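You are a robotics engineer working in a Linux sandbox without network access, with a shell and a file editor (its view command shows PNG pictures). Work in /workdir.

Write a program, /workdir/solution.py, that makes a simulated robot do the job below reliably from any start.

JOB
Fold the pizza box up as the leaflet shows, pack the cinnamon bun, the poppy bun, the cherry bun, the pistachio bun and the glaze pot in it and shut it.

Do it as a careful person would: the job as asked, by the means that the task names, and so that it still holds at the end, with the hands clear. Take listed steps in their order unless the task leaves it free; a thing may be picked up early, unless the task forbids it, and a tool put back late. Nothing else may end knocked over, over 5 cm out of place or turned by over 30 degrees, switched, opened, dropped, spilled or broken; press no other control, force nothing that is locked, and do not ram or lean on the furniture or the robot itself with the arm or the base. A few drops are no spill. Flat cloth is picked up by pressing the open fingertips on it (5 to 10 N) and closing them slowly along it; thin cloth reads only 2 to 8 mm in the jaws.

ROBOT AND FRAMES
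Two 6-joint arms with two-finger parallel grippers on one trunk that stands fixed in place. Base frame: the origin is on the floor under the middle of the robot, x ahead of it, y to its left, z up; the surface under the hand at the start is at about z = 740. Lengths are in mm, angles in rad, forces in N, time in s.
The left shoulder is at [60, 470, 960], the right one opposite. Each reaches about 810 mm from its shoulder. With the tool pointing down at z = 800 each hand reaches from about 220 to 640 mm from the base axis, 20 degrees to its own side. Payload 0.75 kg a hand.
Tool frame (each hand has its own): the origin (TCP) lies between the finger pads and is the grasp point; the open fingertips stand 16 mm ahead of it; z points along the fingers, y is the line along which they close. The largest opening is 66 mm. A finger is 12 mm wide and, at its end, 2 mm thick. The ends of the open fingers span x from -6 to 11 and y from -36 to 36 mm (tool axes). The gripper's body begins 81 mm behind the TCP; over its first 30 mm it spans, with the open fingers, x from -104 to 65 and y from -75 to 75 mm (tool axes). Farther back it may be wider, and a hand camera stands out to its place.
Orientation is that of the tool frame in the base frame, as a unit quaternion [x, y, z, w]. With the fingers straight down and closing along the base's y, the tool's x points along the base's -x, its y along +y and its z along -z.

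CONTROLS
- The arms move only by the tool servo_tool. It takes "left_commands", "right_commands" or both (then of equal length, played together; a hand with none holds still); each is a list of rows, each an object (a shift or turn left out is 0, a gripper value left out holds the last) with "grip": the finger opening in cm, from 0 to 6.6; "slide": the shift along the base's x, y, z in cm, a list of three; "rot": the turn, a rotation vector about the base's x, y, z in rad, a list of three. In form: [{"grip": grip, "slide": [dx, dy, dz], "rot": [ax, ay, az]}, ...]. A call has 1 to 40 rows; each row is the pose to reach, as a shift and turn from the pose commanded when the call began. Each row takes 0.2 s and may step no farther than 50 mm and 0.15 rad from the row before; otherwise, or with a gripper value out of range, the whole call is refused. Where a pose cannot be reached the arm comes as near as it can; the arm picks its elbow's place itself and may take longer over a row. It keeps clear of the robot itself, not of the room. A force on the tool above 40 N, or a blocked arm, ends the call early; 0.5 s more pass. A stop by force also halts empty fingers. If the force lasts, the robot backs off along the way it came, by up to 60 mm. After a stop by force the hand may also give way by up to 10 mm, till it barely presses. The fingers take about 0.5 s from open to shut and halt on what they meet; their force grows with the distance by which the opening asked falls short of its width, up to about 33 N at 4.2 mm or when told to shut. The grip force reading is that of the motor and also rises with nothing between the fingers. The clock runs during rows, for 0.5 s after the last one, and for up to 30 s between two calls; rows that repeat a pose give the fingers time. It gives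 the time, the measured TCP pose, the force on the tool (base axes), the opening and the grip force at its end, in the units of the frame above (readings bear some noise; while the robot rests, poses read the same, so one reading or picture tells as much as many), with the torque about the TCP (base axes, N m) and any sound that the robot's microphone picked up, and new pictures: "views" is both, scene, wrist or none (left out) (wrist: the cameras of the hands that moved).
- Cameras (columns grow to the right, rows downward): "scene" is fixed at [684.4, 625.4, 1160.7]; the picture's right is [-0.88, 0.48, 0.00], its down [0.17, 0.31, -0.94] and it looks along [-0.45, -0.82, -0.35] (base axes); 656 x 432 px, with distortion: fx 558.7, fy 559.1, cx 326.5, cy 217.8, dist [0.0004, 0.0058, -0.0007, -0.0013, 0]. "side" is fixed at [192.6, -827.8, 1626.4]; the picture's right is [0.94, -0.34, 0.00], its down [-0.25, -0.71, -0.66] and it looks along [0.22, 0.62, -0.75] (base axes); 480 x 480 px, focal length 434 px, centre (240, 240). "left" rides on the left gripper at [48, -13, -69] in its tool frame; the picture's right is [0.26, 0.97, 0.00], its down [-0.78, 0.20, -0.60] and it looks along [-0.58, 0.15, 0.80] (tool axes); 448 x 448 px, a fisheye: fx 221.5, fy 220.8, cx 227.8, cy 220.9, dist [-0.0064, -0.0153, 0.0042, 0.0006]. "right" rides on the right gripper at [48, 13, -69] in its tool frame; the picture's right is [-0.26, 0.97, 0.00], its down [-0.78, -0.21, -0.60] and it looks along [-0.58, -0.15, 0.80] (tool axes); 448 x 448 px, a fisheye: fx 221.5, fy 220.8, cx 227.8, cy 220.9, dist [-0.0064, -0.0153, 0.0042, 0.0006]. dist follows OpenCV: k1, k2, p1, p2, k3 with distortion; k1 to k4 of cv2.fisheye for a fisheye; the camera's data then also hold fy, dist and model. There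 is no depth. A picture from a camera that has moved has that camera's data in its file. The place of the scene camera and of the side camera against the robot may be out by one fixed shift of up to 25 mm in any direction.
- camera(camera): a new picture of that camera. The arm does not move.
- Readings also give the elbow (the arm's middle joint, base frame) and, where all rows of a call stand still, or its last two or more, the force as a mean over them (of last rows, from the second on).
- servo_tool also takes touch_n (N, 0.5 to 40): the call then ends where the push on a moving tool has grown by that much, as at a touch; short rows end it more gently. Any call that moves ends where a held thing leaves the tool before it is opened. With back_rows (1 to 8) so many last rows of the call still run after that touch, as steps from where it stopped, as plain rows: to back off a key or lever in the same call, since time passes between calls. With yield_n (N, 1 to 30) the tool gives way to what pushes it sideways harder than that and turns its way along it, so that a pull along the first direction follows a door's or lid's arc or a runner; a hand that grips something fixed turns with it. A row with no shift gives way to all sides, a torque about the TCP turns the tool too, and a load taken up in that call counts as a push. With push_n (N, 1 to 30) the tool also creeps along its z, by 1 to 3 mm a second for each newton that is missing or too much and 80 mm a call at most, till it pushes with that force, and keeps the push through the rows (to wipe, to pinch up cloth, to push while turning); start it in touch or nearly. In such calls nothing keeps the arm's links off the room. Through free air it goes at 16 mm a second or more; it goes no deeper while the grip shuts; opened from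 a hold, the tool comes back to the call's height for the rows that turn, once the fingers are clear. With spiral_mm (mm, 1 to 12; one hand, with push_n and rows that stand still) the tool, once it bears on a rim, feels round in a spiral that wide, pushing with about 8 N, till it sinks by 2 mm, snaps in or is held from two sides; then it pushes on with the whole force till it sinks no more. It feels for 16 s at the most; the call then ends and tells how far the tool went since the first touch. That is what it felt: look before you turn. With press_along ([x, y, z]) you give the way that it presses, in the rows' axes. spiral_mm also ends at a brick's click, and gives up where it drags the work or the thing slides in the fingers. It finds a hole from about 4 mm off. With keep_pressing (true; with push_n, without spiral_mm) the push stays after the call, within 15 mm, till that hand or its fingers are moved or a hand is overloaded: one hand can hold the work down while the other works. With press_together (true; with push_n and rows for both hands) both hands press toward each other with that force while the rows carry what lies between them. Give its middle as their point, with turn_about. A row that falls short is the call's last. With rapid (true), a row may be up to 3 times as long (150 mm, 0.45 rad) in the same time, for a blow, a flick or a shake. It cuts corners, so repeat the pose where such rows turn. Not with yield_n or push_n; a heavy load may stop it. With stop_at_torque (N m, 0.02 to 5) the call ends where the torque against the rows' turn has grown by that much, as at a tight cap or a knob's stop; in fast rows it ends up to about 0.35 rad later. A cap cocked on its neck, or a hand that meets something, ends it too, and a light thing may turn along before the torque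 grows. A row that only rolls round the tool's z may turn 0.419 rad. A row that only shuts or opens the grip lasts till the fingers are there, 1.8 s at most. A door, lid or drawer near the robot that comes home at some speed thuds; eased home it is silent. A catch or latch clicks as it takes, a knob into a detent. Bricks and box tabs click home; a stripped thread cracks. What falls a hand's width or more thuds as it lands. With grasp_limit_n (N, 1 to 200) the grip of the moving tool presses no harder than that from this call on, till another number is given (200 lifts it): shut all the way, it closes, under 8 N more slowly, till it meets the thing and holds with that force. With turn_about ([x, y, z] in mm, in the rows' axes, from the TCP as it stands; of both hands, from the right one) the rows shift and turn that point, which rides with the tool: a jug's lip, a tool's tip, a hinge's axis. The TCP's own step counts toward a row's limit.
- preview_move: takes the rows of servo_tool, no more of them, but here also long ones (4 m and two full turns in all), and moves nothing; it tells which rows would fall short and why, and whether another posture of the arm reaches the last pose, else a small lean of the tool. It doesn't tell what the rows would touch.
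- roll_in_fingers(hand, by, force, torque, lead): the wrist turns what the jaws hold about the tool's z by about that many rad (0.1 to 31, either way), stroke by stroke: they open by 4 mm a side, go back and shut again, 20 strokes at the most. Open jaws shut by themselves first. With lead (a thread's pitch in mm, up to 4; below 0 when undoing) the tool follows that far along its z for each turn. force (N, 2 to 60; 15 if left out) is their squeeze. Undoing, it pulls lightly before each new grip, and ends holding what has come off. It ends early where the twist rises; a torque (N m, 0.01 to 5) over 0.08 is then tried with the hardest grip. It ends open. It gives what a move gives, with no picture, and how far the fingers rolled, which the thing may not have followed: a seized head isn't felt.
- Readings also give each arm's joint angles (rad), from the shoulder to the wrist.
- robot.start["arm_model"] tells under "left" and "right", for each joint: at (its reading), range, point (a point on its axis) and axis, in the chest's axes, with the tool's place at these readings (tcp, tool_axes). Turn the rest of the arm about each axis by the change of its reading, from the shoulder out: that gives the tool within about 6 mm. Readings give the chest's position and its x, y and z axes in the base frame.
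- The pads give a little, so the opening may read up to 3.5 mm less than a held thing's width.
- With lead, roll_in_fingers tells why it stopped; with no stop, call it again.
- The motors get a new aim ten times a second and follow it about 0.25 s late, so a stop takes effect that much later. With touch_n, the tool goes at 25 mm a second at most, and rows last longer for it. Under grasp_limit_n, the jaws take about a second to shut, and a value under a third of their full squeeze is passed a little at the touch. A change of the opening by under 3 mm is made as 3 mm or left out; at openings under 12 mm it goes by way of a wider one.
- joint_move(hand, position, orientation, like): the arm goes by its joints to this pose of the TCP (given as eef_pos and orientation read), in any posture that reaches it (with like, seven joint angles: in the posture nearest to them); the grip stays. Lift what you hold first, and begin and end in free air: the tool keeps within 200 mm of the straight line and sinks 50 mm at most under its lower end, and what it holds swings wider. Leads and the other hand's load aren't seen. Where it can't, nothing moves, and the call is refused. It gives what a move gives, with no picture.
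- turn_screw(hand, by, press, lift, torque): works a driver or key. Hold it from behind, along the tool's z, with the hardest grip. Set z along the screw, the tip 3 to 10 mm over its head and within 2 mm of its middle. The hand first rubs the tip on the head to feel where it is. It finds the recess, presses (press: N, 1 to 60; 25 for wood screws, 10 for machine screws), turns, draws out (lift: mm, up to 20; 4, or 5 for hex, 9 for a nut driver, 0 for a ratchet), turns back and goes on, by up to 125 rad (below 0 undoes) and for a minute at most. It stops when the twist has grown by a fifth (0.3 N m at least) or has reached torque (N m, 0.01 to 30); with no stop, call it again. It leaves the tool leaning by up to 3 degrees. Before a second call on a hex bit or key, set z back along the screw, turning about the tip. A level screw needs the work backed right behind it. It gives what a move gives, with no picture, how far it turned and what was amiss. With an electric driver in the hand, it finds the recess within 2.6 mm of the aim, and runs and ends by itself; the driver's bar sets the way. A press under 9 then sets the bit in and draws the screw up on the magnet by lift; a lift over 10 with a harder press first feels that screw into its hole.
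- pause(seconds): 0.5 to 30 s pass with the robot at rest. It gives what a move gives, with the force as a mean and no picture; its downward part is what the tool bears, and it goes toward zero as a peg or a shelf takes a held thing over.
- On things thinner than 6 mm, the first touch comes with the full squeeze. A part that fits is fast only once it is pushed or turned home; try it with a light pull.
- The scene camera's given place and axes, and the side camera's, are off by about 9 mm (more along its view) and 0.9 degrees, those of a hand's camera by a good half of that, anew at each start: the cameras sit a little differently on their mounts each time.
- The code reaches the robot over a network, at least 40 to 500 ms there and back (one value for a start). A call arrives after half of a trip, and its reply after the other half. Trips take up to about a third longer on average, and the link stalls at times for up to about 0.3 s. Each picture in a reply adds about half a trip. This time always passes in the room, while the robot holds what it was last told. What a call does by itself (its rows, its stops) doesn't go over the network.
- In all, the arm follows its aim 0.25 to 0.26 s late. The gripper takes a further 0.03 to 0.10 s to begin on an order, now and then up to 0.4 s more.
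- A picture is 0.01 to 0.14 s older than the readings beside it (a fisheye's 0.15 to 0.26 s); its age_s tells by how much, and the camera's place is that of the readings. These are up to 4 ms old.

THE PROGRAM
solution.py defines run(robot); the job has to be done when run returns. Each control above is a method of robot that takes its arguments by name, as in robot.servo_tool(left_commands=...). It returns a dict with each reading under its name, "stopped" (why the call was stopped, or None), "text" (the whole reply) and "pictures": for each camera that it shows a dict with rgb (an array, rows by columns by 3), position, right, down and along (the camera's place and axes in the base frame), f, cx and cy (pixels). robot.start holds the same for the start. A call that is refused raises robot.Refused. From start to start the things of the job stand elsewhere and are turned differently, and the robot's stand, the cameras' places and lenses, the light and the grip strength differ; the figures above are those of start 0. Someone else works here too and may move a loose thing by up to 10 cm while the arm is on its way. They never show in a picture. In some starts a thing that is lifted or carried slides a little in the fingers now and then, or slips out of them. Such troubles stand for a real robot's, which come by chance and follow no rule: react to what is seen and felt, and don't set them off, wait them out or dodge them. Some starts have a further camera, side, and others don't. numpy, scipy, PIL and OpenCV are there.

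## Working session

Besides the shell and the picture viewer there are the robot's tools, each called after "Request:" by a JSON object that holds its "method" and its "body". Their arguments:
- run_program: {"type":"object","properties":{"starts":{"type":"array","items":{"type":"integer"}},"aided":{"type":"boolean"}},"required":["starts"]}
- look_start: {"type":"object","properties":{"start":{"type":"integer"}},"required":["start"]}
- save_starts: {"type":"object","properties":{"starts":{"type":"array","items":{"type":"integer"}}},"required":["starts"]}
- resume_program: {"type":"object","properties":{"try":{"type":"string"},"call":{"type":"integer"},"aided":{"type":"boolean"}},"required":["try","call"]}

Start 0 reads:
time_s: 0.0
left_eef_pos: [321.7, 148.9, 1046.5]
left_orientation: [0.0, 1.0, 0.004, -0.003]
left_force: [0.1, -0.8, 0.5]
left_ft_torque: [0.01, -0.01, -0.05]
left_grip_width: 66.0
left_gripper_force: 0.0
left_joint angles: [0.887, 0.195, 0.0, 1.365, 0.0, 1.593, 0.885]
left_elbow: [133.9, 380.0, 1243.2]
right_eef_pos: [331.8, -123.5, 999.4]
right_orientation: [-0.002, 1.0, -0.004, -0.004]
right_force: [-0.3, -0.5, 0.1]
right_ft_torque: [-0.01, 0.01, -0.01]
right_grip_width: 66.0
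right_gripper_force: 0.1
right_joint angles: [0.906, 0.295, 0.0, 1.379, 0.0, 1.48, 0.902]
right_elbow: [149.1, -357.1, 1230.2]
chest position: [0.1, -0.1, 960.1]
chest axes: [[1.0, 0.0, 0.0], [0.0, 1.0, 0.0], [0.0, 0.0, 1.0]]
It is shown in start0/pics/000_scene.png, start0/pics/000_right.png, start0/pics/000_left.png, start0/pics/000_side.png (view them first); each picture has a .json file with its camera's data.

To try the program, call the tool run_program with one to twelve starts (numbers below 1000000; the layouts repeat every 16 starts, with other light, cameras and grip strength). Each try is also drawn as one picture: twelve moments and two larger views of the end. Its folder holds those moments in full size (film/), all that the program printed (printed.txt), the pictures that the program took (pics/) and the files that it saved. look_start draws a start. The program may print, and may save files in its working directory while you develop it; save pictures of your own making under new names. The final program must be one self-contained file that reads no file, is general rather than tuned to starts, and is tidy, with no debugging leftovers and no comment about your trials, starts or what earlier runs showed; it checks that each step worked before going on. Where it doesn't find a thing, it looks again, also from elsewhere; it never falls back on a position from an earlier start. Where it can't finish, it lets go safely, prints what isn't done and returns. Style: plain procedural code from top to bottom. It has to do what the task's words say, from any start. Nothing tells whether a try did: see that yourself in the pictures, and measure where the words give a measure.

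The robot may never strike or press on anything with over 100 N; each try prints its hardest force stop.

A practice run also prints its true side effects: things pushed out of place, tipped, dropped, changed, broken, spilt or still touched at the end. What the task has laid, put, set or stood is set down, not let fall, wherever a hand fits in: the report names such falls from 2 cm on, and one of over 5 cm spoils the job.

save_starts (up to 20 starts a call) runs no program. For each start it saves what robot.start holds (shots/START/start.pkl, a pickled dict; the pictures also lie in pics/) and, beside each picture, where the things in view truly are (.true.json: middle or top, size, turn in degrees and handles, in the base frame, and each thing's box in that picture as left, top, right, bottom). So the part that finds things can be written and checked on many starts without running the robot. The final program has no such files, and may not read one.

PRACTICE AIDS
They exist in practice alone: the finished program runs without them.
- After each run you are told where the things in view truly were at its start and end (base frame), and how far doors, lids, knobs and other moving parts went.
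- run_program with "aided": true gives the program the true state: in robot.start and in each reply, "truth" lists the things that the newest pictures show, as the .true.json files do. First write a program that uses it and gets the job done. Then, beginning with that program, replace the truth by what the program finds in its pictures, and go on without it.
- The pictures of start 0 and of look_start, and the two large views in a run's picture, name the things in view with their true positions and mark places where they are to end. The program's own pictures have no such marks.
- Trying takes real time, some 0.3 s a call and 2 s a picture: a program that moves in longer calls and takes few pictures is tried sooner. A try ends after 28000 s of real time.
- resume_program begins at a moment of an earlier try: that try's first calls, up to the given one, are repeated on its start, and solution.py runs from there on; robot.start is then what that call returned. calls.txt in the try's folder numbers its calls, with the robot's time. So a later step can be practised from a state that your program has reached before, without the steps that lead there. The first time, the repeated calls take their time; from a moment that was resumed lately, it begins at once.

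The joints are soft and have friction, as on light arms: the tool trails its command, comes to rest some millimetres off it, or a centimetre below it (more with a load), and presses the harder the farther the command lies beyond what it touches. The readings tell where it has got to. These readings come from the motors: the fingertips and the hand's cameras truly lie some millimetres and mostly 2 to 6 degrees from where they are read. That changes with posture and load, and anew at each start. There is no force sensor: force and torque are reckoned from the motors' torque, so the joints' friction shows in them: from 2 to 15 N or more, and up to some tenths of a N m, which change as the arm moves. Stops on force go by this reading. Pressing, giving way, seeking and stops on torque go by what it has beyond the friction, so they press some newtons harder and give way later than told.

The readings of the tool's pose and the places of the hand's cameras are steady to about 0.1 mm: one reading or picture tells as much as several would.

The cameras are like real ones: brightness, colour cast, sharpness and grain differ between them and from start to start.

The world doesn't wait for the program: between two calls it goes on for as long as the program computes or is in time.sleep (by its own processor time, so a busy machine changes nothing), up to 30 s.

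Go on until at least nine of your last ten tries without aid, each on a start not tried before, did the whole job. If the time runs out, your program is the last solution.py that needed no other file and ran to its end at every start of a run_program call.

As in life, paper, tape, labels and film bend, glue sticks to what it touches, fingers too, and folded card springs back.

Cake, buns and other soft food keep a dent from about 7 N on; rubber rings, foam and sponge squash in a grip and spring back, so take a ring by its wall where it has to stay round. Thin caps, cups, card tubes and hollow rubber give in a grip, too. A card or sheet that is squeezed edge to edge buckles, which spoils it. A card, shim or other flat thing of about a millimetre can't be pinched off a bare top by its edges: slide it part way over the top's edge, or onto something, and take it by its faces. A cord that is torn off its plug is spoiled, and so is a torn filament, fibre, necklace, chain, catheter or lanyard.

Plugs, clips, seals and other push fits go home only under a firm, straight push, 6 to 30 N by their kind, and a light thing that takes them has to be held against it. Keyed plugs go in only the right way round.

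```bash
cd /workdir; ls -laR . | head -100; cat start0/pics/*.json; nproc; free -g; python3 -V; pip list 2>/dev/null
```

```text
.:
total 16
drwxr-xr-x  4 agent agent 4096 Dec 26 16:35 .
drwxr-xr-x 22 root  root  4096 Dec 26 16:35 ..
drwxr-xr-x  2 agent agent 4096 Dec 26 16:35 pics
drwxr-xr-x  3 agent agent 4096 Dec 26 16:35 start0

./pics:
total 8
drwxr-xr-x 2 agent agent 4096 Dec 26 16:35 .
drwxr-xr-x 4 agent agent 4096 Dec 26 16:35 ..

./start0:
total 12
drwxr-xr-x 3 agent agent 4096 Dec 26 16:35 .
drwxr-xr-x 4 agent agent 4096 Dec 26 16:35 ..
drwxr-xr-x 2 agent agent 4096 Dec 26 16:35 pics

./start0/pics:
total 1312
drwxr-xr-x 2 agent agent   4096 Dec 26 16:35 .
drwxr-xr-x 3 agent agent   4096 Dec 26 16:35 ..
-rw-r--r-- 1 agent agent    273 Jan  1  1970 000_left.json
-rw-r--r-- 1 agent agent 312809 Jan  1  1970 000_left.png
-rw-r--r-- 1 agent agent    274 Jan  1  1970 000_right.json
-rw-r--r-- 1 agent agent 244672 Jan  1  1970 000_right.png
-rw-r--r-- 1 agent agent    274 Jan  1  1970 000_scene.json
-rw-r--r-- 1 agent agent 411353 Jan  1  1970 000_scene.png
-rw-r--r-- 1 agent agent    196 Jan  1  1970 000_side.json
-rw-r--r-- 1 agent agent 340231 Jan  1  1970 000_side.png
{"position": [274.5, 135.5, 1115.5], "right": [-0.2559, 0.9666, 0.0101], "down": [0.7802, 0.2003, 0.5926], "along": [0.5708, 0.1595, -0.8054], "f": 221.5, "cx": 227.8, "cy": 220.9, "fy": 220.8, "dist": [-0.0064, -0.0153, 0.0042, 0.0006], "model": "fisheye", "age_s": 0.224}{"position": [284.0, -111.3, 1070.8], "right": [0.2528, 0.9675, -0.0116], "down": [0.781, -0.197, 0.5927], "along": [0.5711, -0.1588, -0.8053], "f": 221.5, "cx": 227.8, "cy": 220.9, "fy": 220.8, "dist": [-0.0064, -0.0153, 0.0042, 0.0006], "model": "fisheye", "age_s": 0.178}{"position": [684.4, 625.4, 1160.7], "right": [-0.8751, 0.4839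, 0.0], "down": [0.1716, 0.3103, -0.935], "along": [-0.4525, -0.8183, -0.3545], "f": 558.7, "cx": 326.5, "cy": 217.8, "fy": 559.1, "dist": [0.0004, 0.0058, -0.0007, -0.0013, 0], "model": "radial", "age_s": 0.096}{"position": [192.6, -827.8, 1626.4], "right": [0.9415, -0.3369, 0.0], "down": [-0.2528, -0.7064, -0.6611], "along": [0.2227, 0.6225, -0.7503], "f": 434.5, "cx": 240.0, "cy": 240.0, "age_s": 0.05}2
               total        used        free      shared  buff/cache   available
Mem:               3           0           3           0           0           3
Swap:              0           0           0
Python 3.13.15
```

View /workdir/start0/pics/000_scene.png

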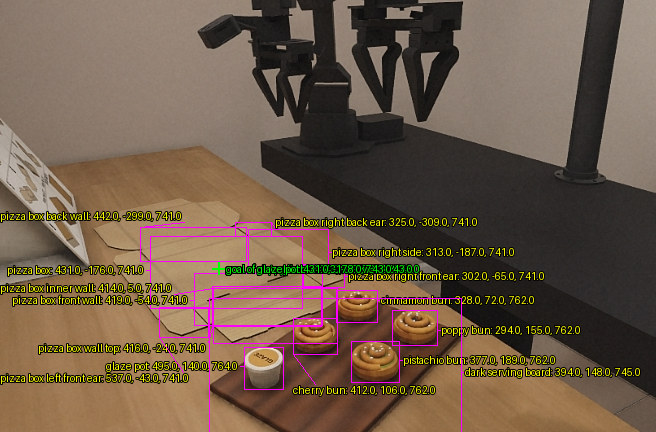

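View /workdir/start0/pics/000_right.png

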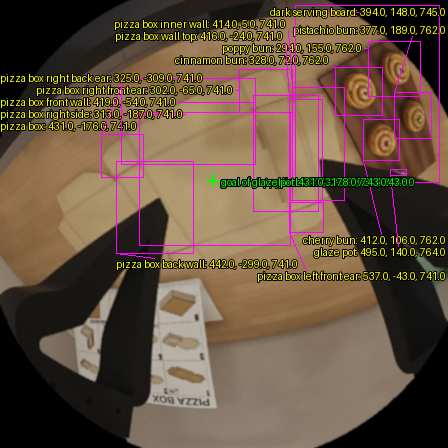

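View /workdir/start0/pics/000_left.png

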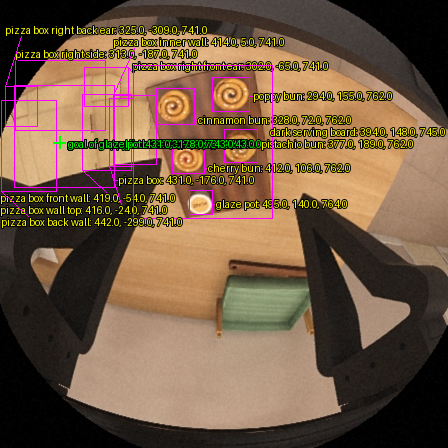

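View /workdir/start0/pics/000_side.png

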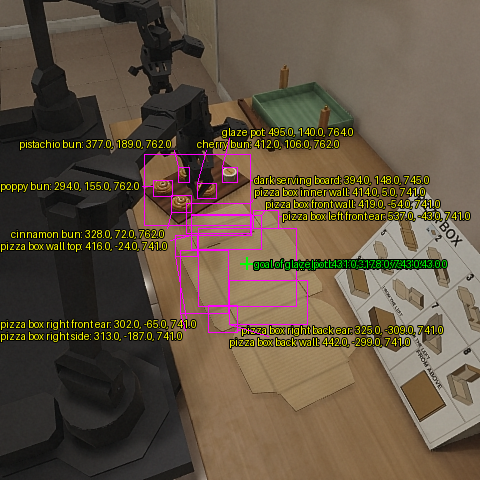

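Request:
{"method": "save_starts", "body": {"starts": [0,1,2,3,4,5,6,7,8,9,10,11,12,13,14,15]}}

```text
shots/0: start.pkl, pics/000_scene.true.json, pics/000_right.true.json, pics/000_left.true.json, pics/000_side.true.json
shots/1: start.pkl, pics/000_scene.true.json, pics/000_right.true.json, pics/000_left.true.json, pics/000_side.true.json
shots/2: start.pkl, pics/000_scene.true.json, pics/000_right.true.json, pics/000_left.true.json, pics/000_side.true.json
shots/3: start.pkl, pics/000_scene.true.json, pics/000_right.true.json, pics/000_left.true.json, pics/000_side.true.json
shots/4: start.pkl, pics/000_scene.true.json, pics/000_right.true.json, pics/000_left.true.json, pics/000_side.true.json
shots/5: start.pkl, pics/000_scene.true.json, pics/000_right.true.json, pics/000_left.true.json, pics/000_side.true.json
shots/6: start.pkl, pics/000_scene.true.json, pics/000_right.true.json, pics/000_left.true.json, pics/000_side.true.json
shots/7: start.pkl, pics/000_scene.true.json, pics/000_right.true.json, pics/000_left.true.json, pics/000_side.true.json
shots/8: start.pkl, pics/000_scene.true.json, pics/000_right.true.json, pics/000_left.true.json, pics/000_side.true.json
shots/9: start.pkl, pics/000_scene.true.json, pics/000_right.true.json, pics/000_left.true.json, pics/000_side.true.json
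shots/10: start.pkl, pics/000_scene.true.json, pics/000_right.true.json, pics/000_left.true.json, pics/000_side.true.json
shots/11: start.pkl, pics/000_scene.true.json, pics/000_right.true.json, pics/000_left.true.json, pics/000_side.true.json
shots/12: start.pkl, pics/000_scene.true.json, pics/000_right.true.json, pics/000_left.true.json, pics/000_side.true.json
shots/13: start.pkl, pics/000_scene.true.json, pics/000_right.true.json, pics/000_left.true.json, pics/000_side.true.json
shots/14: start.pkl, pics/000_scene.true.json, pics/000_right.true.json, pics/000_left.true.json, pics/000_side.true.json
shots/15: start.pkl, pics/000_scene.true.json, pics/000_right.true.json, pics/000_left.true.json, pics/000_side.true.json
```

```bash
cd /workdir; ls shots/0 shots/0/pics; cat shots/0/pics/000_side.true.json; echo; python3 -c "
import pickle
d=pickle.load(open('shots/0/start.pkl','rb'))
for k,v in d.items():
    if k=='pictures':
        for c,p in v.items(): print(c,{a:(b if a!='rgb' else b.shape) for a,b in p.items()})
    else: print(k,v)
import numpy, scipy, cv2, PIL
print(numpy.__version__, scipy.__version__, cv2.__version__, PIL.__version__)
"; python3 -c "import matplotlib; print(matplotlib.__version__)"; python3 -c "import mujoco"; which gcc g++
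```

```text
shots/0:
pics
start.pkl

shots/0/pics:
000_left.json
000_left.png
000_left.true.json
000_right.json
000_right.png
000_right.true.json
000_scene.json
000_scene.png
000_scene.true.json
000_side.json
000_side.png
000_side.true.json
{"time_s": 0.0, "things": [{"name": "pizza box", "centre": [431.0, -176.0, 741.0], "size": [183.0, 193.0, 3.0], "yaw": -175.0, "tilt": 0, "foot_top_z": [740.0, 743.0], "box": [198, 228, 296, 306]}, {"name": "cinnamon bun", "centre": [328.0, 72.0, 762.0], "corners": [[307.0, 55.0, 761.0], [345.0, 50.0, 761.0], [350.0, 88.0, 761.0], [312.0, 93.0, 761.0]], "top_z": 778.0, "box": [171, 195, 191, 212]}, {"name": "pizza box inside", "top": [431.0, -178.0, 743.0], "size": [156.0, 156.0], "yaw": -175.0}, {"name": "poppy bun", "centre": [294.0, 155.0, 762.0], "corners": [[271.0, 140.0, 759.0], [310.0, 134.0, 761.0], [316.0, 172.0, 761.0], [279.0, 178.0, 760.0]], "top_z": 778.0, "box": [153, 180, 172, 196]}, {"name": "cherry bun", "centre": [412.0, 106.0, 762.0], "corners": [[390.0, 89.0, 761.0], [426.0, 83.0, 759.0], [434.0, 121.0, 759.0], [395.0, 127.0, 761.0]], "top_z": 779.0, "box": [197, 183, 216, 198]}, {"name": "pistachio bun", "centre": [377.0, 189.0, 762.0], "corners": [[356.0, 172.0, 761.0], [394.0, 168.0, 761.0], [399.0, 206.0, 761.0], [361.0, 211.0, 761.0]], "top_z": 778.0, "box": [178, 167, 189, 182]}, {"name": "glaze pot", "centre": [495.0, 140.0, 764.0], "size": [43.0, 43.0, 29.0], "yaw": -68.0, "tilt": 0, "foot_top_z": [750.0, 779.0], "box": [222, 167, 237, 182]}, {"name": "pizza box right front ear", "centre": [302.0, -65.0, 741.0], "handles": [[304.0, -43.0, 741.0]], "moves": "turns", "axis": [1.0, 0.09, 0.0], "pivot": [304.0, -95.0, 741.0], "now": -0.0, "shut_open": [90.0, 0.0], "box": [175, 235, 197, 256]}, {"name": "pizza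 box right side", "centre": [313.0, -187.0, 741.0], "moves": "turns", "axis": [-0.09, 1.0, 0.0], "pivot": [340.0, -185.0, 741.0], "now": 0.0, "shut_open": [90.0, 0.0], "box": [180, 250, 228, 313]}, {"name": "pizza box front wall", "centre": [419.0, -54.0, 741.0], "moves": "turns", "axis": [1.0, 0.09, 0.0], "pivot": [422.0, -80.0, 741.0], "now": -0.0, "shut_open": [90.0, 0.0], "box": [191, 215, 261, 249]}, {"name": "pizza box wall top", "centre": [416.0, -24.0, 741.0], "moves": "turns", "axis": [1.0, 0.09, 0.0], "pivot": [417.0, -28.0, 741.0], "now": -0.0, "shut_open": [90.0, 0.0], "box": [191, 214, 251, 235]}, {"name": "pizza box inner wall", "centre": [414.0, 5.0, 741.0], "handles": [[412.0, 23.0, 741.0]], "moves": "turns", "axis": [1.0, 0.09, 0.0], "pivot": [416.0, -21.0, 741.0], "now": 0.0, "shut_open": [90.0, 0.0], "box": [186, 203, 250, 233]}, {"name": "dark serving board", "centre": [394.0, 148.0, 745.0], "size": [180.0, 270.0, 10.0], "yaw": -68.0, "tilt": 0, "foot_top_z": [740.0, 750.0], "box": [144, 154, 250, 225]}, {"name": "pizza box right back ear", "centre": [325.0, -309.0, 741.0], "handles": [[331.0, -332.0, 741.0]], "moves": "turns", "axis": [-1.0, -0.09, 0.0], "pivot": [321.0, -280.0, 741.0], "now": 0.0, "shut_open": [90.0, 0.0], "box": [208, 305, 237, 332]}, {"name": "pizza box back wall", "centre": [442.0, -299.0, 741.0], "moves": "turns", "axis": [-1.0, -0.09, 0.0], "pivot": [440.0, -273.0, 741.0], "now": -0.0, "shut_open": [90.0, 0.0], "box": [229, 280, 307, 324]}, {"name": "pizza box left front ear", "centre": [537.0, -43.0, 741.0], "handles": [[524.0, -22.0, 741.0]], "moves": "turns", "axis": [1.0, 0.09, 0.0], "pivot": [540.0, -73.0, 741.0], "now": -0.0, "shut_open": [90.0, 0.0], "box": [253, 210, 278, 228]}]}
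stopped None
text time_s: 0.0
left_eef_pos: [321.7, 148.9, 1046.5]
left_orientation: [0.0, 1.0, 0.004, -0.003]
left_force: [0.1, -0.8, 0.5]
left_ft_torque: [0.01, -0.01, -0.05]
left_grip_width: 66.0
left_gripper_force: 0.0
left_joint angles: [0.887, 0.195, 0.0, 1.365, 0.0, 1.593, 0.885]
left_elbow: [133.9, 380.0, 1243.2]
right_eef_pos: [331.8, -123.5, 999.4]
right_orientation: [-0.002, 1.0, -0.004, -0.004]
right_force: [-0.3, -0.5, 0.1]
right_ft_torque: [-0.01, 0.01, -0.01]
right_grip_width: 66.0
right_gripper_force: 0.1
right_joint angles: [0.906, 0.295, 0.0, 1.379, 0.0, 1.48, 0.902]
right_elbow: [149.1, -357.1, 1230.2]
chest position: [0.1, -0.1, 960.1]
chest axes: [[1.0, 0.0, 0.0], [0.0, 1.0, 0.0], [0.0, 0.0, 1.0]]
time_s 0.0
left_eef_pos [321.7, 148.9, 1046.5]
left_orientation [0.0, 1.0, 0.004, -0.003]
left_force [0.1, -0.8, 0.5]
left_ft_torque [0.01, -0.01, -0.05]
left_grip_width 66.0
left_gripper_force 0.0
left_joint angles [0.887, 0.195, 0.0, 1.365, 0.0, 1.593, 0.885]
left_elbow [133.9, 380.0, 1243.2]
right_eef_pos [331.8, -123.5, 999.4]
right_orientation [-0.002, 1.0, -0.004, -0.004]
right_force [-0.3, -0.5, 0.1]
right_ft_torque [-0.01, 0.01, -0.01]
right_grip_width 66.0
right_gripper_force 0.1
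right_joint angles [0.906, 0.295, 0.0, 1.379, 0.0, 1.48, 0.902]
right_elbow [149.1, -357.1, 1230.2]
chest position [0.1, -0.1, 960.1]
chest axes [[1.0, 0.0, 0.0], [0.0, 1.0, 0.0], [0.0, 0.0, 1.0]]
scene {'position': array([ 684.4,  625.4, 1160.7]), 'right': array([-0.8751,  0.4839,  0.    ]), 'down': array([ 0.1716,  0.3103, -0.935 ]), 'along': array([-0.4525, -0.8183, -0.3545]), 'f': 558.7, 'cx': 326.5, 'cy': 217.8, 'fy': 559.1, 'dist': array([ 0.0004,  0.0058, -0.0007, -0.0013,  0.    ]), 'model': 'radial', 'age_s': 0.096, 'rgb': (432, 656, 3)}
right {'position': array([ 284. , -111.3, 1070.8]), 'right': array([ 0.2528,  0.9675, -0.0116]), 'down': array([ 0.781 , -0.197 ,  0.5927]), 'along': array([ 0.5711, -0.1588, -0.8053]), 'f': 221.5, 'cx': 227.8, 'cy': 220.9, 'fy': 220.8, 'dist': array([-0.0064, -0.0153,  0.0042,  0.0006]), 'model': 'fisheye', 'age_s': 0.178, 'rgb': (448, 448, 3)}
left {'position': array([ 274.5,  135.5, 1115.5]), 'right': array([-0.2559,  0.9666,  0.0101]), 'down': array([0.7802, 0.2003, 0.5926]), 'along': array([ 0.5708,  0.1595, -0.8054]), 'f': 221.5, 'cx': 227.8, 'cy': 220.9, 'fy': 220.8, 'dist': array([-0.0064, -0.0153,  0.0042,  0.0006]), 'model': 'fisheye', 'age_s': 0.224, 'rgb': (448, 448, 3)}
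side {'position': array([ 192.6, -827.8, 1626.4]), 'right': array([ 0.9415, -0.3369,  0.    ]), 'down': array([-0.2528, -0.7064, -0.6611]), 'along': array([ 0.2227,  0.6225, -0.7503]), 'f': 434.5, 'cx': 240.0, 'cy': 240.0, 'age_s': 0.05, 'rgb': (480, 480, 3)}
arm_model {'left': {'at': [0.88698, 0.1946, 0.0, 1.36485, -0.00035, 1.59383, 0.88541], 'range': [[-3.05433, 3.05433], [-1.81514, 1.22173], [0.0, 0.0], [0.03491, 3.10669], [-3.05433, 3.05433], [-1.8326, 2.19911], [-3.05433, 3.05433]], 'point': [[60.0, 470.0, -48.0], [60.0, 470.0, 0.0], [60.0, 470.0, 0.0], [133.6, 379.7, 282.8], [259.9, 224.7, 285.1], [323.1, 147.2, 286.2], [322.3, 148.2, 181.5]], 'axis': [[0.0, 0.0, -1.0], [0.7752, 0.6317, 0.0], [0.0, 0.0, 0.0], [0.7752, 0.6317, 0.0], [-0.6317, 0.7752, -0.0114], [0.7752, 0.6317, 0.0004], [0.0071, -0.0093, 0.9999]], 'slides': [False, False, False, False, False, False, False], 'tcp': [321.7, 149.0, 86.5], 'tool_axes': [[-1.0, 0.0008, 0.0063], [0.0008, 1.0, 0.0093], [-0.0063, 0.0093, -0.9999]]}, 'right': {'at': [0.90583, 0.29479, 0.0, 1.37829, 0.00035, 1.48021, 0.90199], 'range': [[-3.05433, 3.05433], [-1.81514, 1.22173], [0.0, 0.0], [0.03491, 3.10669], [-3.05433, 3.05433], [-1.8326, 2.19911], [-3.05433, 3.05433]], 'point': [[60.0, -470.0, -48.1], [60.0, -470.0, 0.0], [60.0, -470.0, 0.0], [148.9, -356.6, 269.8], [271.7, -200.0, 249.3], [333.1, -121.7, 239.1], [332.3, -122.7, 134.4]], 'axis': [[0.0, 0.0, 1.0], [-0.7869, 0.617, 0.0], [0.0, 0.0, 0.0], [-0.7869, 0.617, 0.0], [0.6138, 0.7828, -0.1021], [-0.7869, 0.6171, 0.0004], [-0.0075, -0.009, -0.9999]], 'slides': [False, False, False, False, False, False, False], 'tcp': [331.7, -123.5, 39.4], 'tool_axes': [[-1.0, -0.0029, 0.0067], [-0.003, 1.0, -0.0089], [-0.0067, -0.009, -0.9999]]}}
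2.3.5 1.16.1 4.12.0 12.3.0Traceback (most recent call last):
  File "<string>", line 1, in <module>
    import matplotlib; print(matplotlib.__version__)
    ^^^^^^^^^^^^^^^^^
ModuleNotFoundError: No module named 'matplotlib'
which: no gcc in (/usr/local/sbin:/usr/local/bin:/usr/sbin:/usr/bin:/sbin:/bin)
which: no g++ in (/usr/local/sbin:/usr/local/bin:/usr/sbin:/usr/bin:/sbin:/bin)
```

```bash
cd /workdir; mkdir -p tmp; cat > mont.py <<'E'
import sys,cv2,numpy as np
def mont(files,out,cols,scale=1.0,labels=None):
    ims=[cv2.imread(f) if isinstance(f,str) else f for f in files]
    h=max(i.shape[0] for i in ims); w=max(i.shape[1] for i in ims)
    rows=(len(ims)+cols-1)//cols
    M=np.zeros((rows*h,cols*w,3),np.uint8)
    for k,i in enumerate(ims):
        M[k//cols*h:k//cols*h+i.shape[0],k%cols*w:k%cols*w+i.shape[1]]=i
        if labels: cv2.putText(M,str(labels[k]),(k%cols*w+4,k//cols*h+18),0,0.6,(0,255,255),2)
    if scale!=1: M=cv2.resize(M,None,fx=scale,fy=scale,interpolation=cv2.INTER_AREA if scale<1 else cv2.INTER_CUBIC)
    cv2.imwrite(out,M)
E
python3 -c "
from mont import *
mont([f'shots/{i}/pics/000_side.png' for i in range(16)],'tmp/a.png',4,0.9,list(range(16)))
mont([f'shots/{i}/pics/000_scene.png' for i in range(16)],'tmp/b.png',4,0.7,list(range(16)))
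import json,glob
for i in range(16):
    T={}
    for f in glob.glob(f'shots/{i}/pics/*.true.json'):
        for t in json.load(open(f))['things']: T[t['name']]=t
    print(i,T['pizza box']['centre'],T['pizza box']['size'],T['pizza box']['yaw'],[ (k,T[k]['centre'],T[k].get('yaw')) for k in T if 'pizza' not in k and 'bun' not in k])
"
```

```text
0 [431.0, -176.0, 741.0] [183.0, 193.0, 3.0] -175.0 [('glaze pot', [495.0, 140.0, 764.0], -68.0), ('dark serving board', [394.0, 148.0, 745.0], -68.0)]
1 [346.0, -193.0, 741.0] [183.0, 193.0, 3.0] 179.0 [('glaze pot', [518.0, 101.0, 764.0], -92.0), ('dark serving board', [430.0, 149.0, 745.0], -92.0)]
2 [433.0, -201.0, 741.0] [183.0, 193.0, 3.0] 170.0 [('glaze pot', [573.0, 156.0, 764.0], -93.0), ('dark serving board', [486.0, 205.0, 745.0], -93.0)]
3 [392.0, -210.0, 741.0] [183.0, 193.0, 3.0] -167.0 [('glaze pot', [507.0, 105.0, 764.0], -90.0), ('dark serving board', [418.0, 150.0, 745.0], -90.0)]
4 [489.0, -118.0, 741.0] [183.0, 193.0, 3.0] -175.0 [('glaze pot', [567.0, 161.0, 764.0], -87.0), ('dark serving board', [474.0, 202.0, 745.0], -87.0)]
5 [448.0, -108.0, 741.0] [183.0, 193.0, 3.0] -166.0 [('glaze pot', [605.0, 212.0, 764.0], -78.0), ('dark serving board', [508.0, 238.0, 745.0], -78.0)]
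6 [490.0, -259.0, 741.0] [183.0, 193.0, 3.0] 156.0 [('glaze pot', [597.0, 92.0, 764.0], -71.0), ('dark serving board', [498.0, 106.0, 745.0], -71.0)]
7 [422.0, -260.0, 741.0] [183.0, 193.0, 3.0] -177.0 [('glaze pot', [559.0, 85.0, 764.0], -87.0), ('dark serving board', [467.0, 126.0, 745.0], -87.0)]
8 [349.0, -216.0, 741.0] [183.0, 193.0, 3.0] 149.0 [('glaze pot', [498.0, 97.0, 764.0], -90.0)]
9 [433.0, -163.0, 741.0] [183.0, 193.0, 3.0] 167.0 [('glaze pot', [581.0, 102.0, 764.0], -98.0), ('dark serving board', [498.0, 159.0, 745.0], -98.0)]
10 [478.0, -324.0, 741.0] [183.0, 193.0, 3.0] 144.0 [('glaze pot', [535.0, 22.0, 764.0], -94.0), ('dark serving board', [448.0, 73.0, 745.0], -94.0)]
11 [360.0, -155.0, 741.0] [183.0, 193.0, 3.0] -167.0 [('glaze pot', [502.0, 150.0, 764.0], -82.0), ('dark serving board', [407.0, 181.0, 745.0], -82.0), ('dark trug handle', [675.0, 440.0, 748.0], -90.0)]
12 [432.0, -182.0, 741.0] [183.0, 193.0, 3.0] -178.0 [('glaze pot', [591.0, 168.0, 764.0], -71.0), ('dark serving board', [491.0, 182.0, 745.0], -71.0)]
13 [379.0, -114.0, 741.0] [183.0, 193.0, 3.0] 146.0 [('glaze pot', [512.0, 203.0, 764.0], -86.0), ('dark serving board', [420.0, 242.0, 745.0], -86.0), ('dark trug handle', [675.0, 490.0, 748.0], -90.0)]
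14 [329.0, -258.0, 741.0] [183.0, 193.0, 3.0] -177.0 [('glaze pot', [506.0, 28.0, 764.0], -85.0)]
15 [439.0, -218.0, 741.0] [183.0, 193.0, 3.0] 167.0 [('glaze pot', [528.0, 106.0, 764.0], -88.0), ('dark serving board', [436.0, 147.0, 745.0], -88.0)]
```

View /workdir/tmp/a.png

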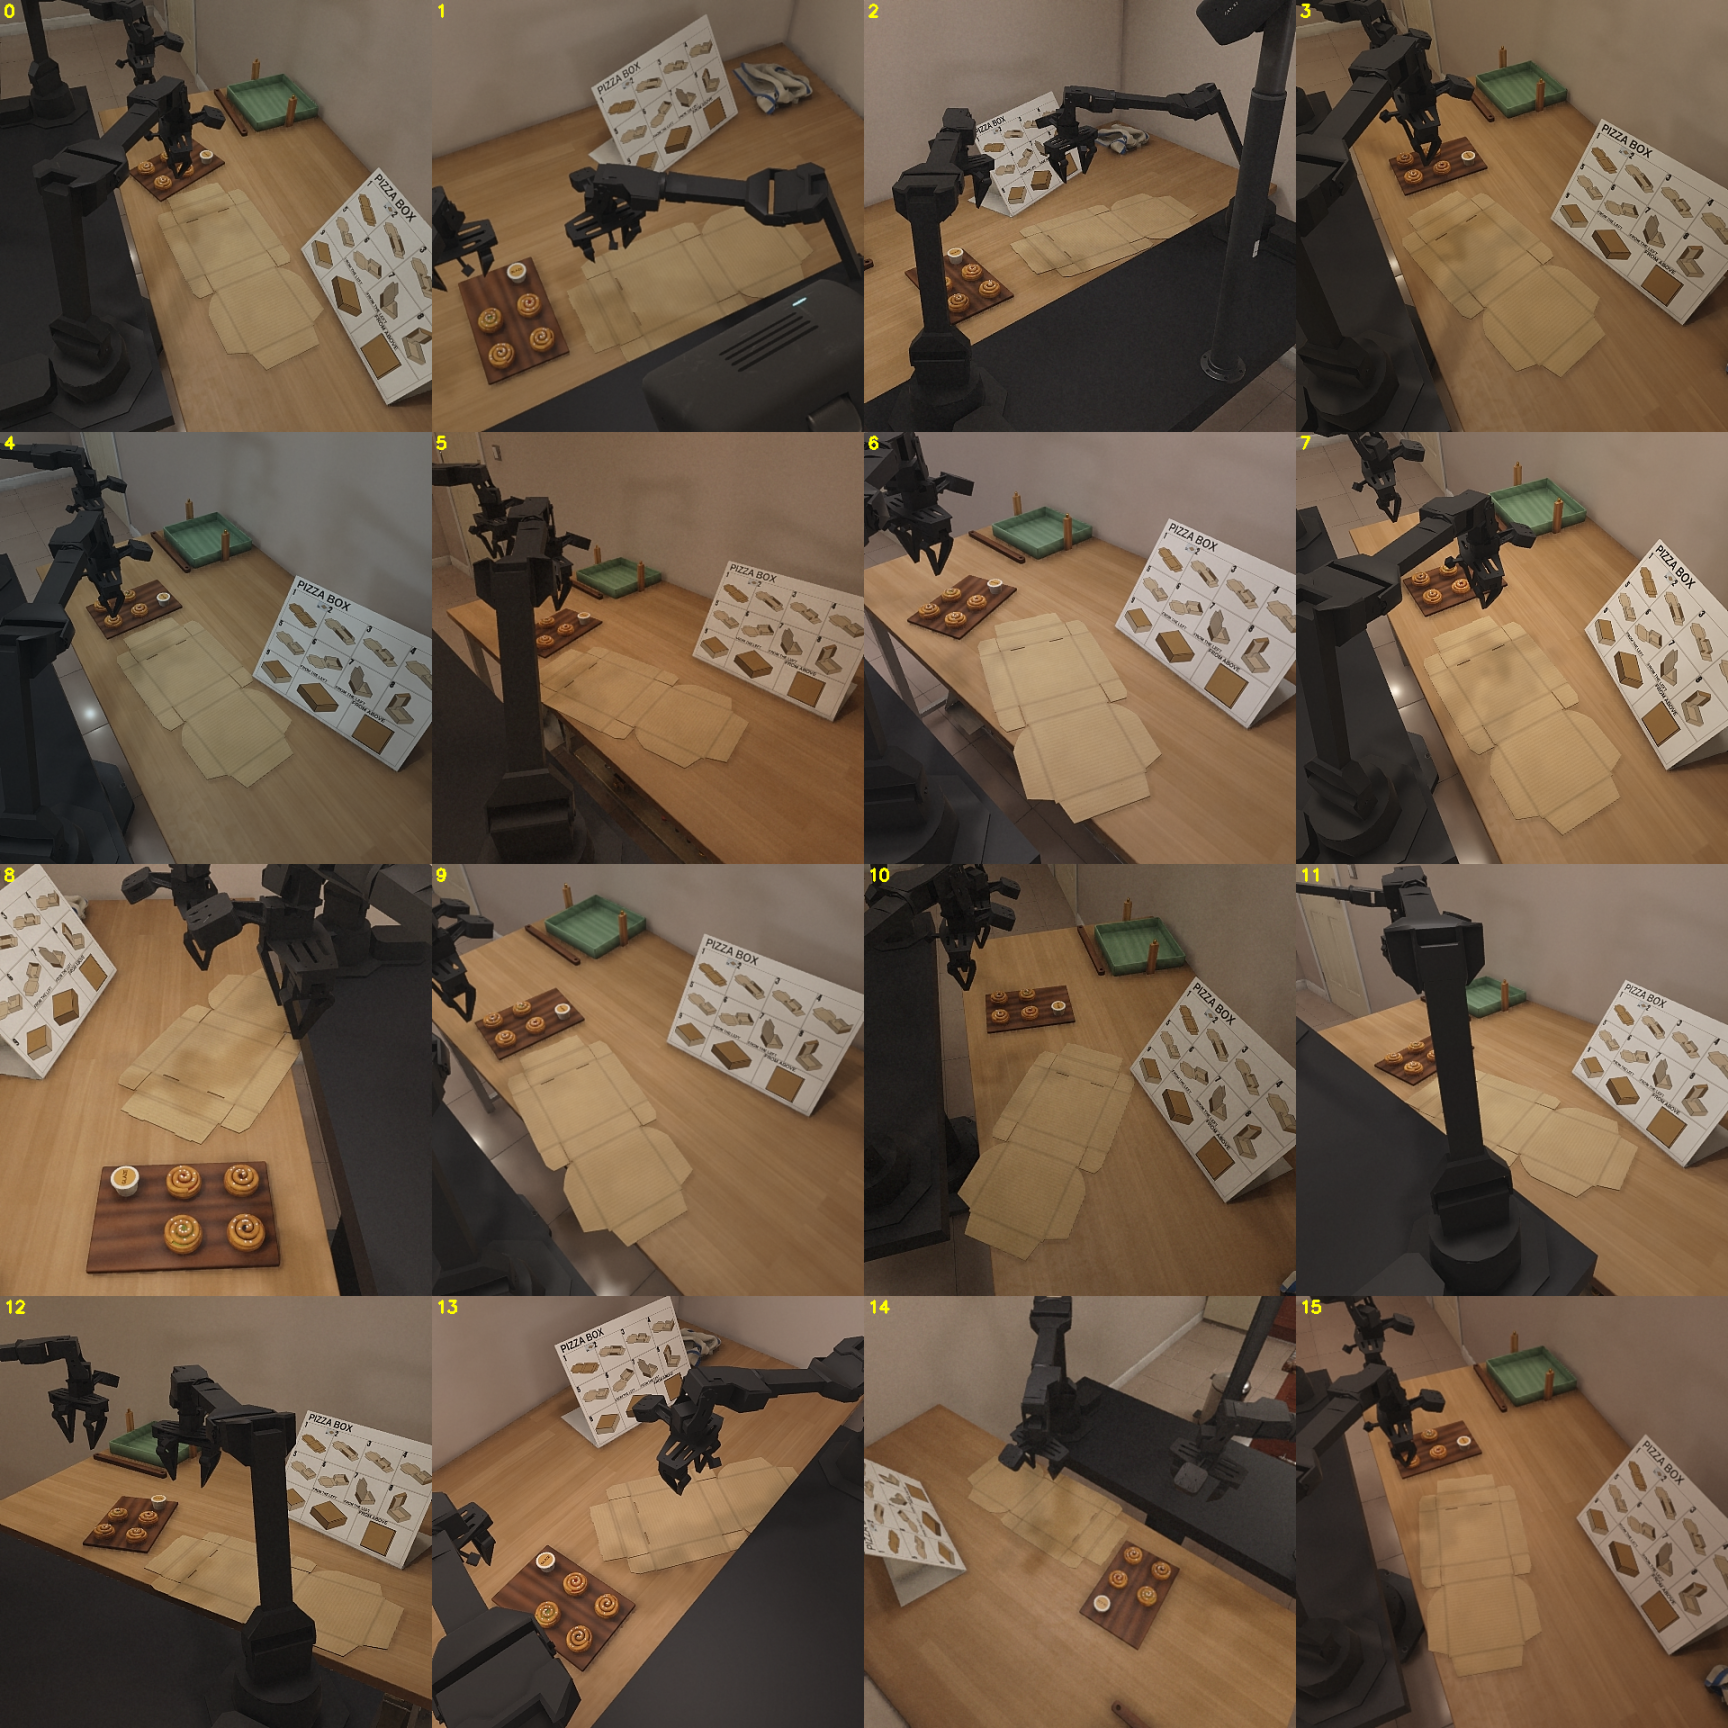

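View /workdir/tmp/b.png

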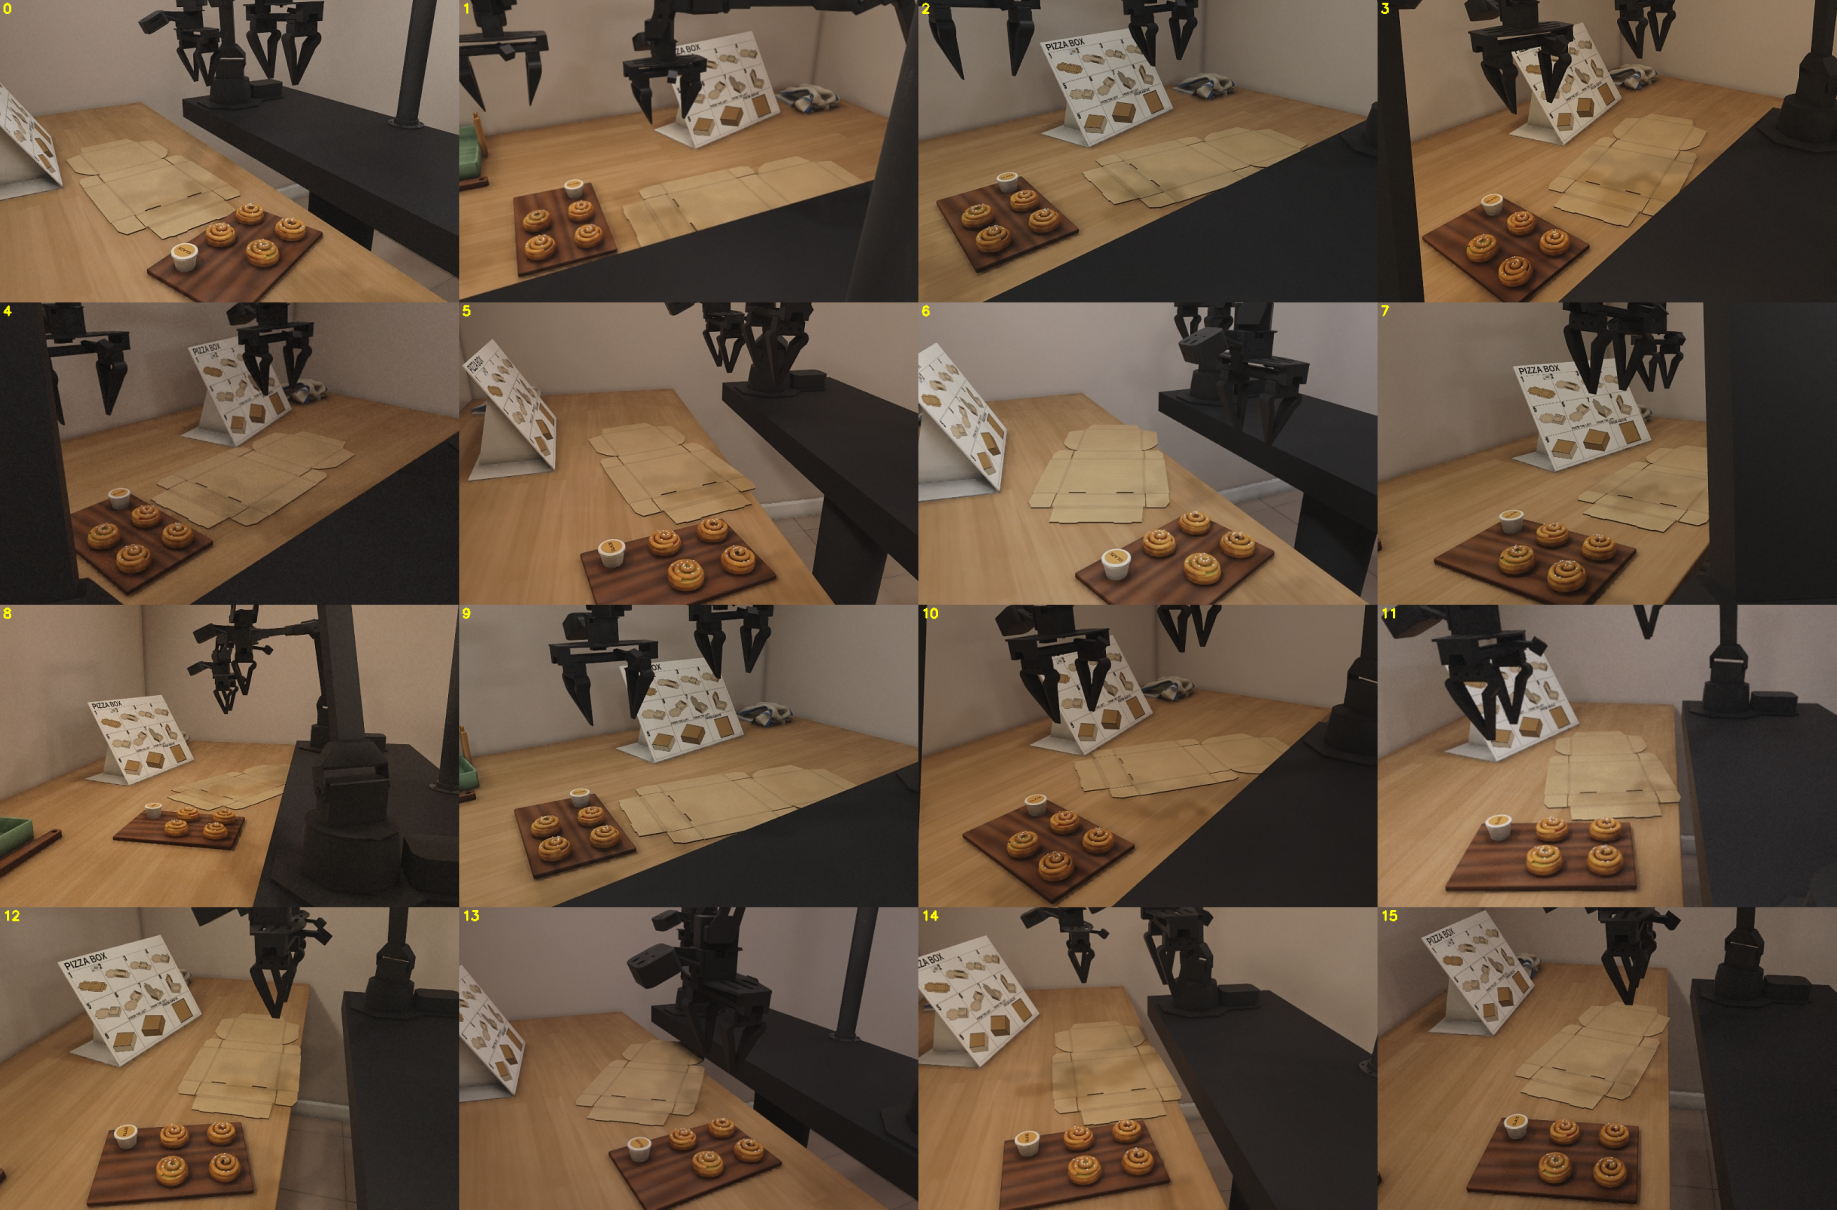

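```bash
cd /workdir; python3 -c "
import json,glob,numpy as np,pickle
from collections import defaultdict
A=defaultdict(list)
for i in range(16):
    T={}
    for f in glob.glob(f'shots/{i}/pics/*.true.json'):
        for t in json.load(open(f))['things']: T[t['name']]=t
    b=T['pizza box']; c=np.array(b['centre']); 
    a=T['pizza box front wall']['axis']; y=np.radians(b['yaw'])
    R=np.array([[np.cos(y),-np.sin(y),0],[np.sin(y),np.cos(y),0],[0,0,1]])
    for k,t in T.items():
        if k.startswith('pizza box') and 'pivot' in t:
            A[k].append(np.r_[R.T@(np.array(t['centre'])-c),R.T@(np.array(t['pivot'])-c),R.T@np.array(t['axis']),t['now'],t['shut_open'],R.T@(np.array(t['handles'][0])-c) if 'handles' in t else [0,0,0]])
    d=pickle.load(open(f'shots/{i}/start.pkl','rb'))
    print(i,[k for k in T if 'pizza' not in k], d['left_eef_pos'],d['right_eef_pos'],d['chest position'],d['arm_model']['left']['point'][1],d['arm_model']['right']['point'][1])
np.set_printoptions(precision=1,suppress=True,linewidth=200)
for k,v in A.items(): print(k,len(v),np.mean(v,0),np.std(v,0).max())
"
python3 -c "
import cv2
from mont import *
a=cv2.imread('shots/9/pics/000_side.png')[60:290,250:480]
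b=cv2.imread('shots/6/pics/000_side.png')[90:320,250:480]
mont([a,b],'tmp/a.png',2,4)
"
```

```text
0 ['cinnamon bun', 'poppy bun', 'cherry bun', 'pistachio bun', 'glaze pot', 'dark serving board'] [321.7, 148.9, 1046.5] [331.8, -123.5, 999.4] [0.1, -0.1, 960.1] [60.0, 470.0, 0.0] [60.0, -470.0, 0.0]
1 ['cinnamon bun', 'poppy bun', 'cherry bun', 'pistachio bun', 'glaze pot', 'dark serving board'] [366.2, 202.6, 1050.2] [346.7, -69.1, 989.6] [0.1, -0.1, 959.9] [60.0, 470.0, 0.0] [60.0, -470.0, 0.0]
2 ['cinnamon bun', 'poppy bun', 'cherry bun', 'pistachio bun', 'glaze pot', 'dark serving board'] [354.6, 222.1, 1053.1] [345.2, -78.6, 1031.8] [-0.1, -0.1, 960.0] [60.0, 470.0, 0.0] [60.0, -470.0, 0.0]
3 ['cinnamon bun', 'poppy bun', 'cherry bun', 'pistachio bun', 'glaze pot', 'dark serving board'] [333.8, 118.7, 1038.5] [315.8, -160.2, 1062.1] [0.0, 0.0, 960.1] [60.0, 470.0, 0.0] [60.0, -470.0, 0.0]
4 ['cinnamon bun', 'poppy bun', 'cherry bun', 'pistachio bun', 'glaze pot', 'dark serving board'] [422.6, 268.0, 1008.1] [349.3, -54.7, 1004.2] [0.1, -0.2, 960.0] [60.0, 470.0, 0.0] [60.0, -470.0, 0.0]
5 ['cinnamon bun', 'poppy bun', 'cherry bun', 'pistachio bun', 'glaze pot', 'dark serving board'] [361.3, 211.2, 1050.9] [350.4, -48.2, 1012.6] [-0.1, -0.1, 959.9] [60.0, 470.0, 0.0] [60.0, -470.0, 0.0]
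6 ['cinnamon bun', 'poppy bun', 'cherry bun', 'pistachio bun', 'glaze pot', 'dark serving board'] [398.8, 125.9, 962.5] [324.8, -140.6, 1037.6] [0.1, -0.3, 960.0] [60.0, 470.0, 0.0] [60.0, -470.0, 0.0]
7 ['cinnamon bun', 'poppy bun', 'cherry bun', 'pistachio bun', 'glaze pot', 'dark serving board'] [328.5, 132.1, 1033.8] [415.2, -205.9, 989.9] [0.0, -0.0, 960.1] [60.0, 470.0, 0.0] [60.0, -470.0, 0.0]
8 ['cinnamon bun', 'poppy bun', 'cherry bun', 'pistachio bun', 'glaze pot'] [276.2, 88.4, 1074.4] [370.7, -192.7, 999.5] [0.0, 0.0, 959.9] [60.0, 470.0, 0.0] [60.0, -470.0, 0.0]
9 ['cinnamon bun', 'poppy bun', 'cherry bun', 'pistachio bun', 'glaze pot', 'dark serving board'] [325.2, 141.1, 1015.8] [282.4, -65.7, 1074.3] [0.1, -0.1, 960.1] [60.0, 470.0, 0.0] [60.0, -470.0, 0.0]
10 ['cinnamon bun', 'poppy bun', 'cherry bun', 'pistachio bun', 'glaze pot', 'dark serving board'] [346.9, 69.3, 1011.6] [307.9, -174.9, 1076.4] [0.1, -0.1, 960.0] [60.0, 470.0, 0.0] [60.0, -470.0, 0.0]
11 ['cinnamon bun', 'poppy bun', 'cherry bun', 'pistachio bun', 'glaze pot', 'dark serving board', 'dark trug handle'] [429.1, 274.0, 989.8] [271.7, -101.3, 1076.2] [-0.1, -0.0, 960.0] [60.0, 470.0, 0.0] [60.0, -470.0, 0.0]
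12 ['cinnamon bun', 'poppy bun', 'cherry bun', 'pistachio bun', 'glaze pot', 'dark serving board'] [320.0, 152.5, 1056.6] [328.2, -132.3, 1032.4] [-0.0, 0.1, 960.1] [60.0, 470.0, 0.0] [60.0, -470.0, 0.0]
13 ['cinnamon bun', 'poppy bun', 'cherry bun', 'pistachio bun', 'glaze pot', 'dark serving board', 'dark trug handle'] [460.4, 368.5, 1000.0] [289.5, -12.2, 1036.7] [0.2, 0.1, 960.2] [60.0, 470.0, 0.0] [60.0, -470.0, 0.0]
14 ['cinnamon bun', 'poppy bun', 'cherry bun', 'pistachio bun', 'glaze pot'] [274.4, 95.2, 1067.4] [387.8, -258.3, 1004.1] [-0.0, 0.0, 960.1] [60.0, 470.0, 0.0] [60.0, -470.0, 0.0]
15 ['cinnamon bun', 'poppy bun', 'cherry bun', 'pistachio bun', 'glaze pot', 'dark serving board'] [330.3, 128.3, 1056.8] [328.6, -132.5, 1010.0] [-0.1, 0.0, 960.0] [60.0, 470.0, 0.0] [60.0, -470.0, 0.0]
pizza box right front ear 15 [ 117.8 -122.6    0.   118.7  -93.4    0.    -1.     0.     0.     0.    90.     0.   113.6 -145.2    0. ] 0.8821609244452865
pizza box right side 16 [118.   -0.2   0.   91.3  -0.1   0.   -0.   -1.    0.    0.   90.    0.    0.    0.    0. ] 0.6659024631693568
pizza box front wall 16 [  -0.2 -123.2    0.    -0.3  -96.5    0.    -1.     0.     0.     0.    90.     0.     0.     0.     0. ] 0.676308815525494
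pizza box wall top 16 [  -0.2 -153.2    0.    -0.3 -149.4    0.    -1.     0.     0.     0.    90.     0.     0.     0.     0. ] 0.9096316178059028
pizza box inner wall 16 [  -0.4 -182.4    0.    -0.4 -156.3    0.    -1.     0.     0.     0.    90.     0.    -0.3 -200.7    0. ] 1.0139659291479146
pizza box right back ear 13 [118.4 122.4   0.  118.9  93.1   0.    1.   -0.    0.    0.   90.    0.  114.2 145.1   0. ] 0.6996397357337734
pizza box back wall 12 [  0.3 123.3   0.    0.2  96.6   0.    1.   -0.    0.    0.   90.    0.    0.    0.    0. ] 0.6669442025293257
pizza box left front ear 12 [-118.2 -122.5    0.  -118.8  -93.1    0.    -1.     0.     0.     0.    90.     0.  -107.7 -145.     0. ] 0.9110730468891498
pizza box left side 8 [-118.1    0.1    0.   -91.7    0.     0.     0.     1.     0.     0.    90.     0.     0.     0.     0. ] 0.7683473728125382
pizza box right lid wing 2 [108.8 243.9   0.   88.1 240.6   0.   -0.   -1.    0.    0.   90.    0.  125.4 256.4   0. ] 0.6383608549818192
pizza box left back ear 2 [-118.7  122.5    0.  -119.    93.4    0.     1.     0.     0.     0.    90.     0.  -107.8  145.1    0. ] 1.2381495545703132
```

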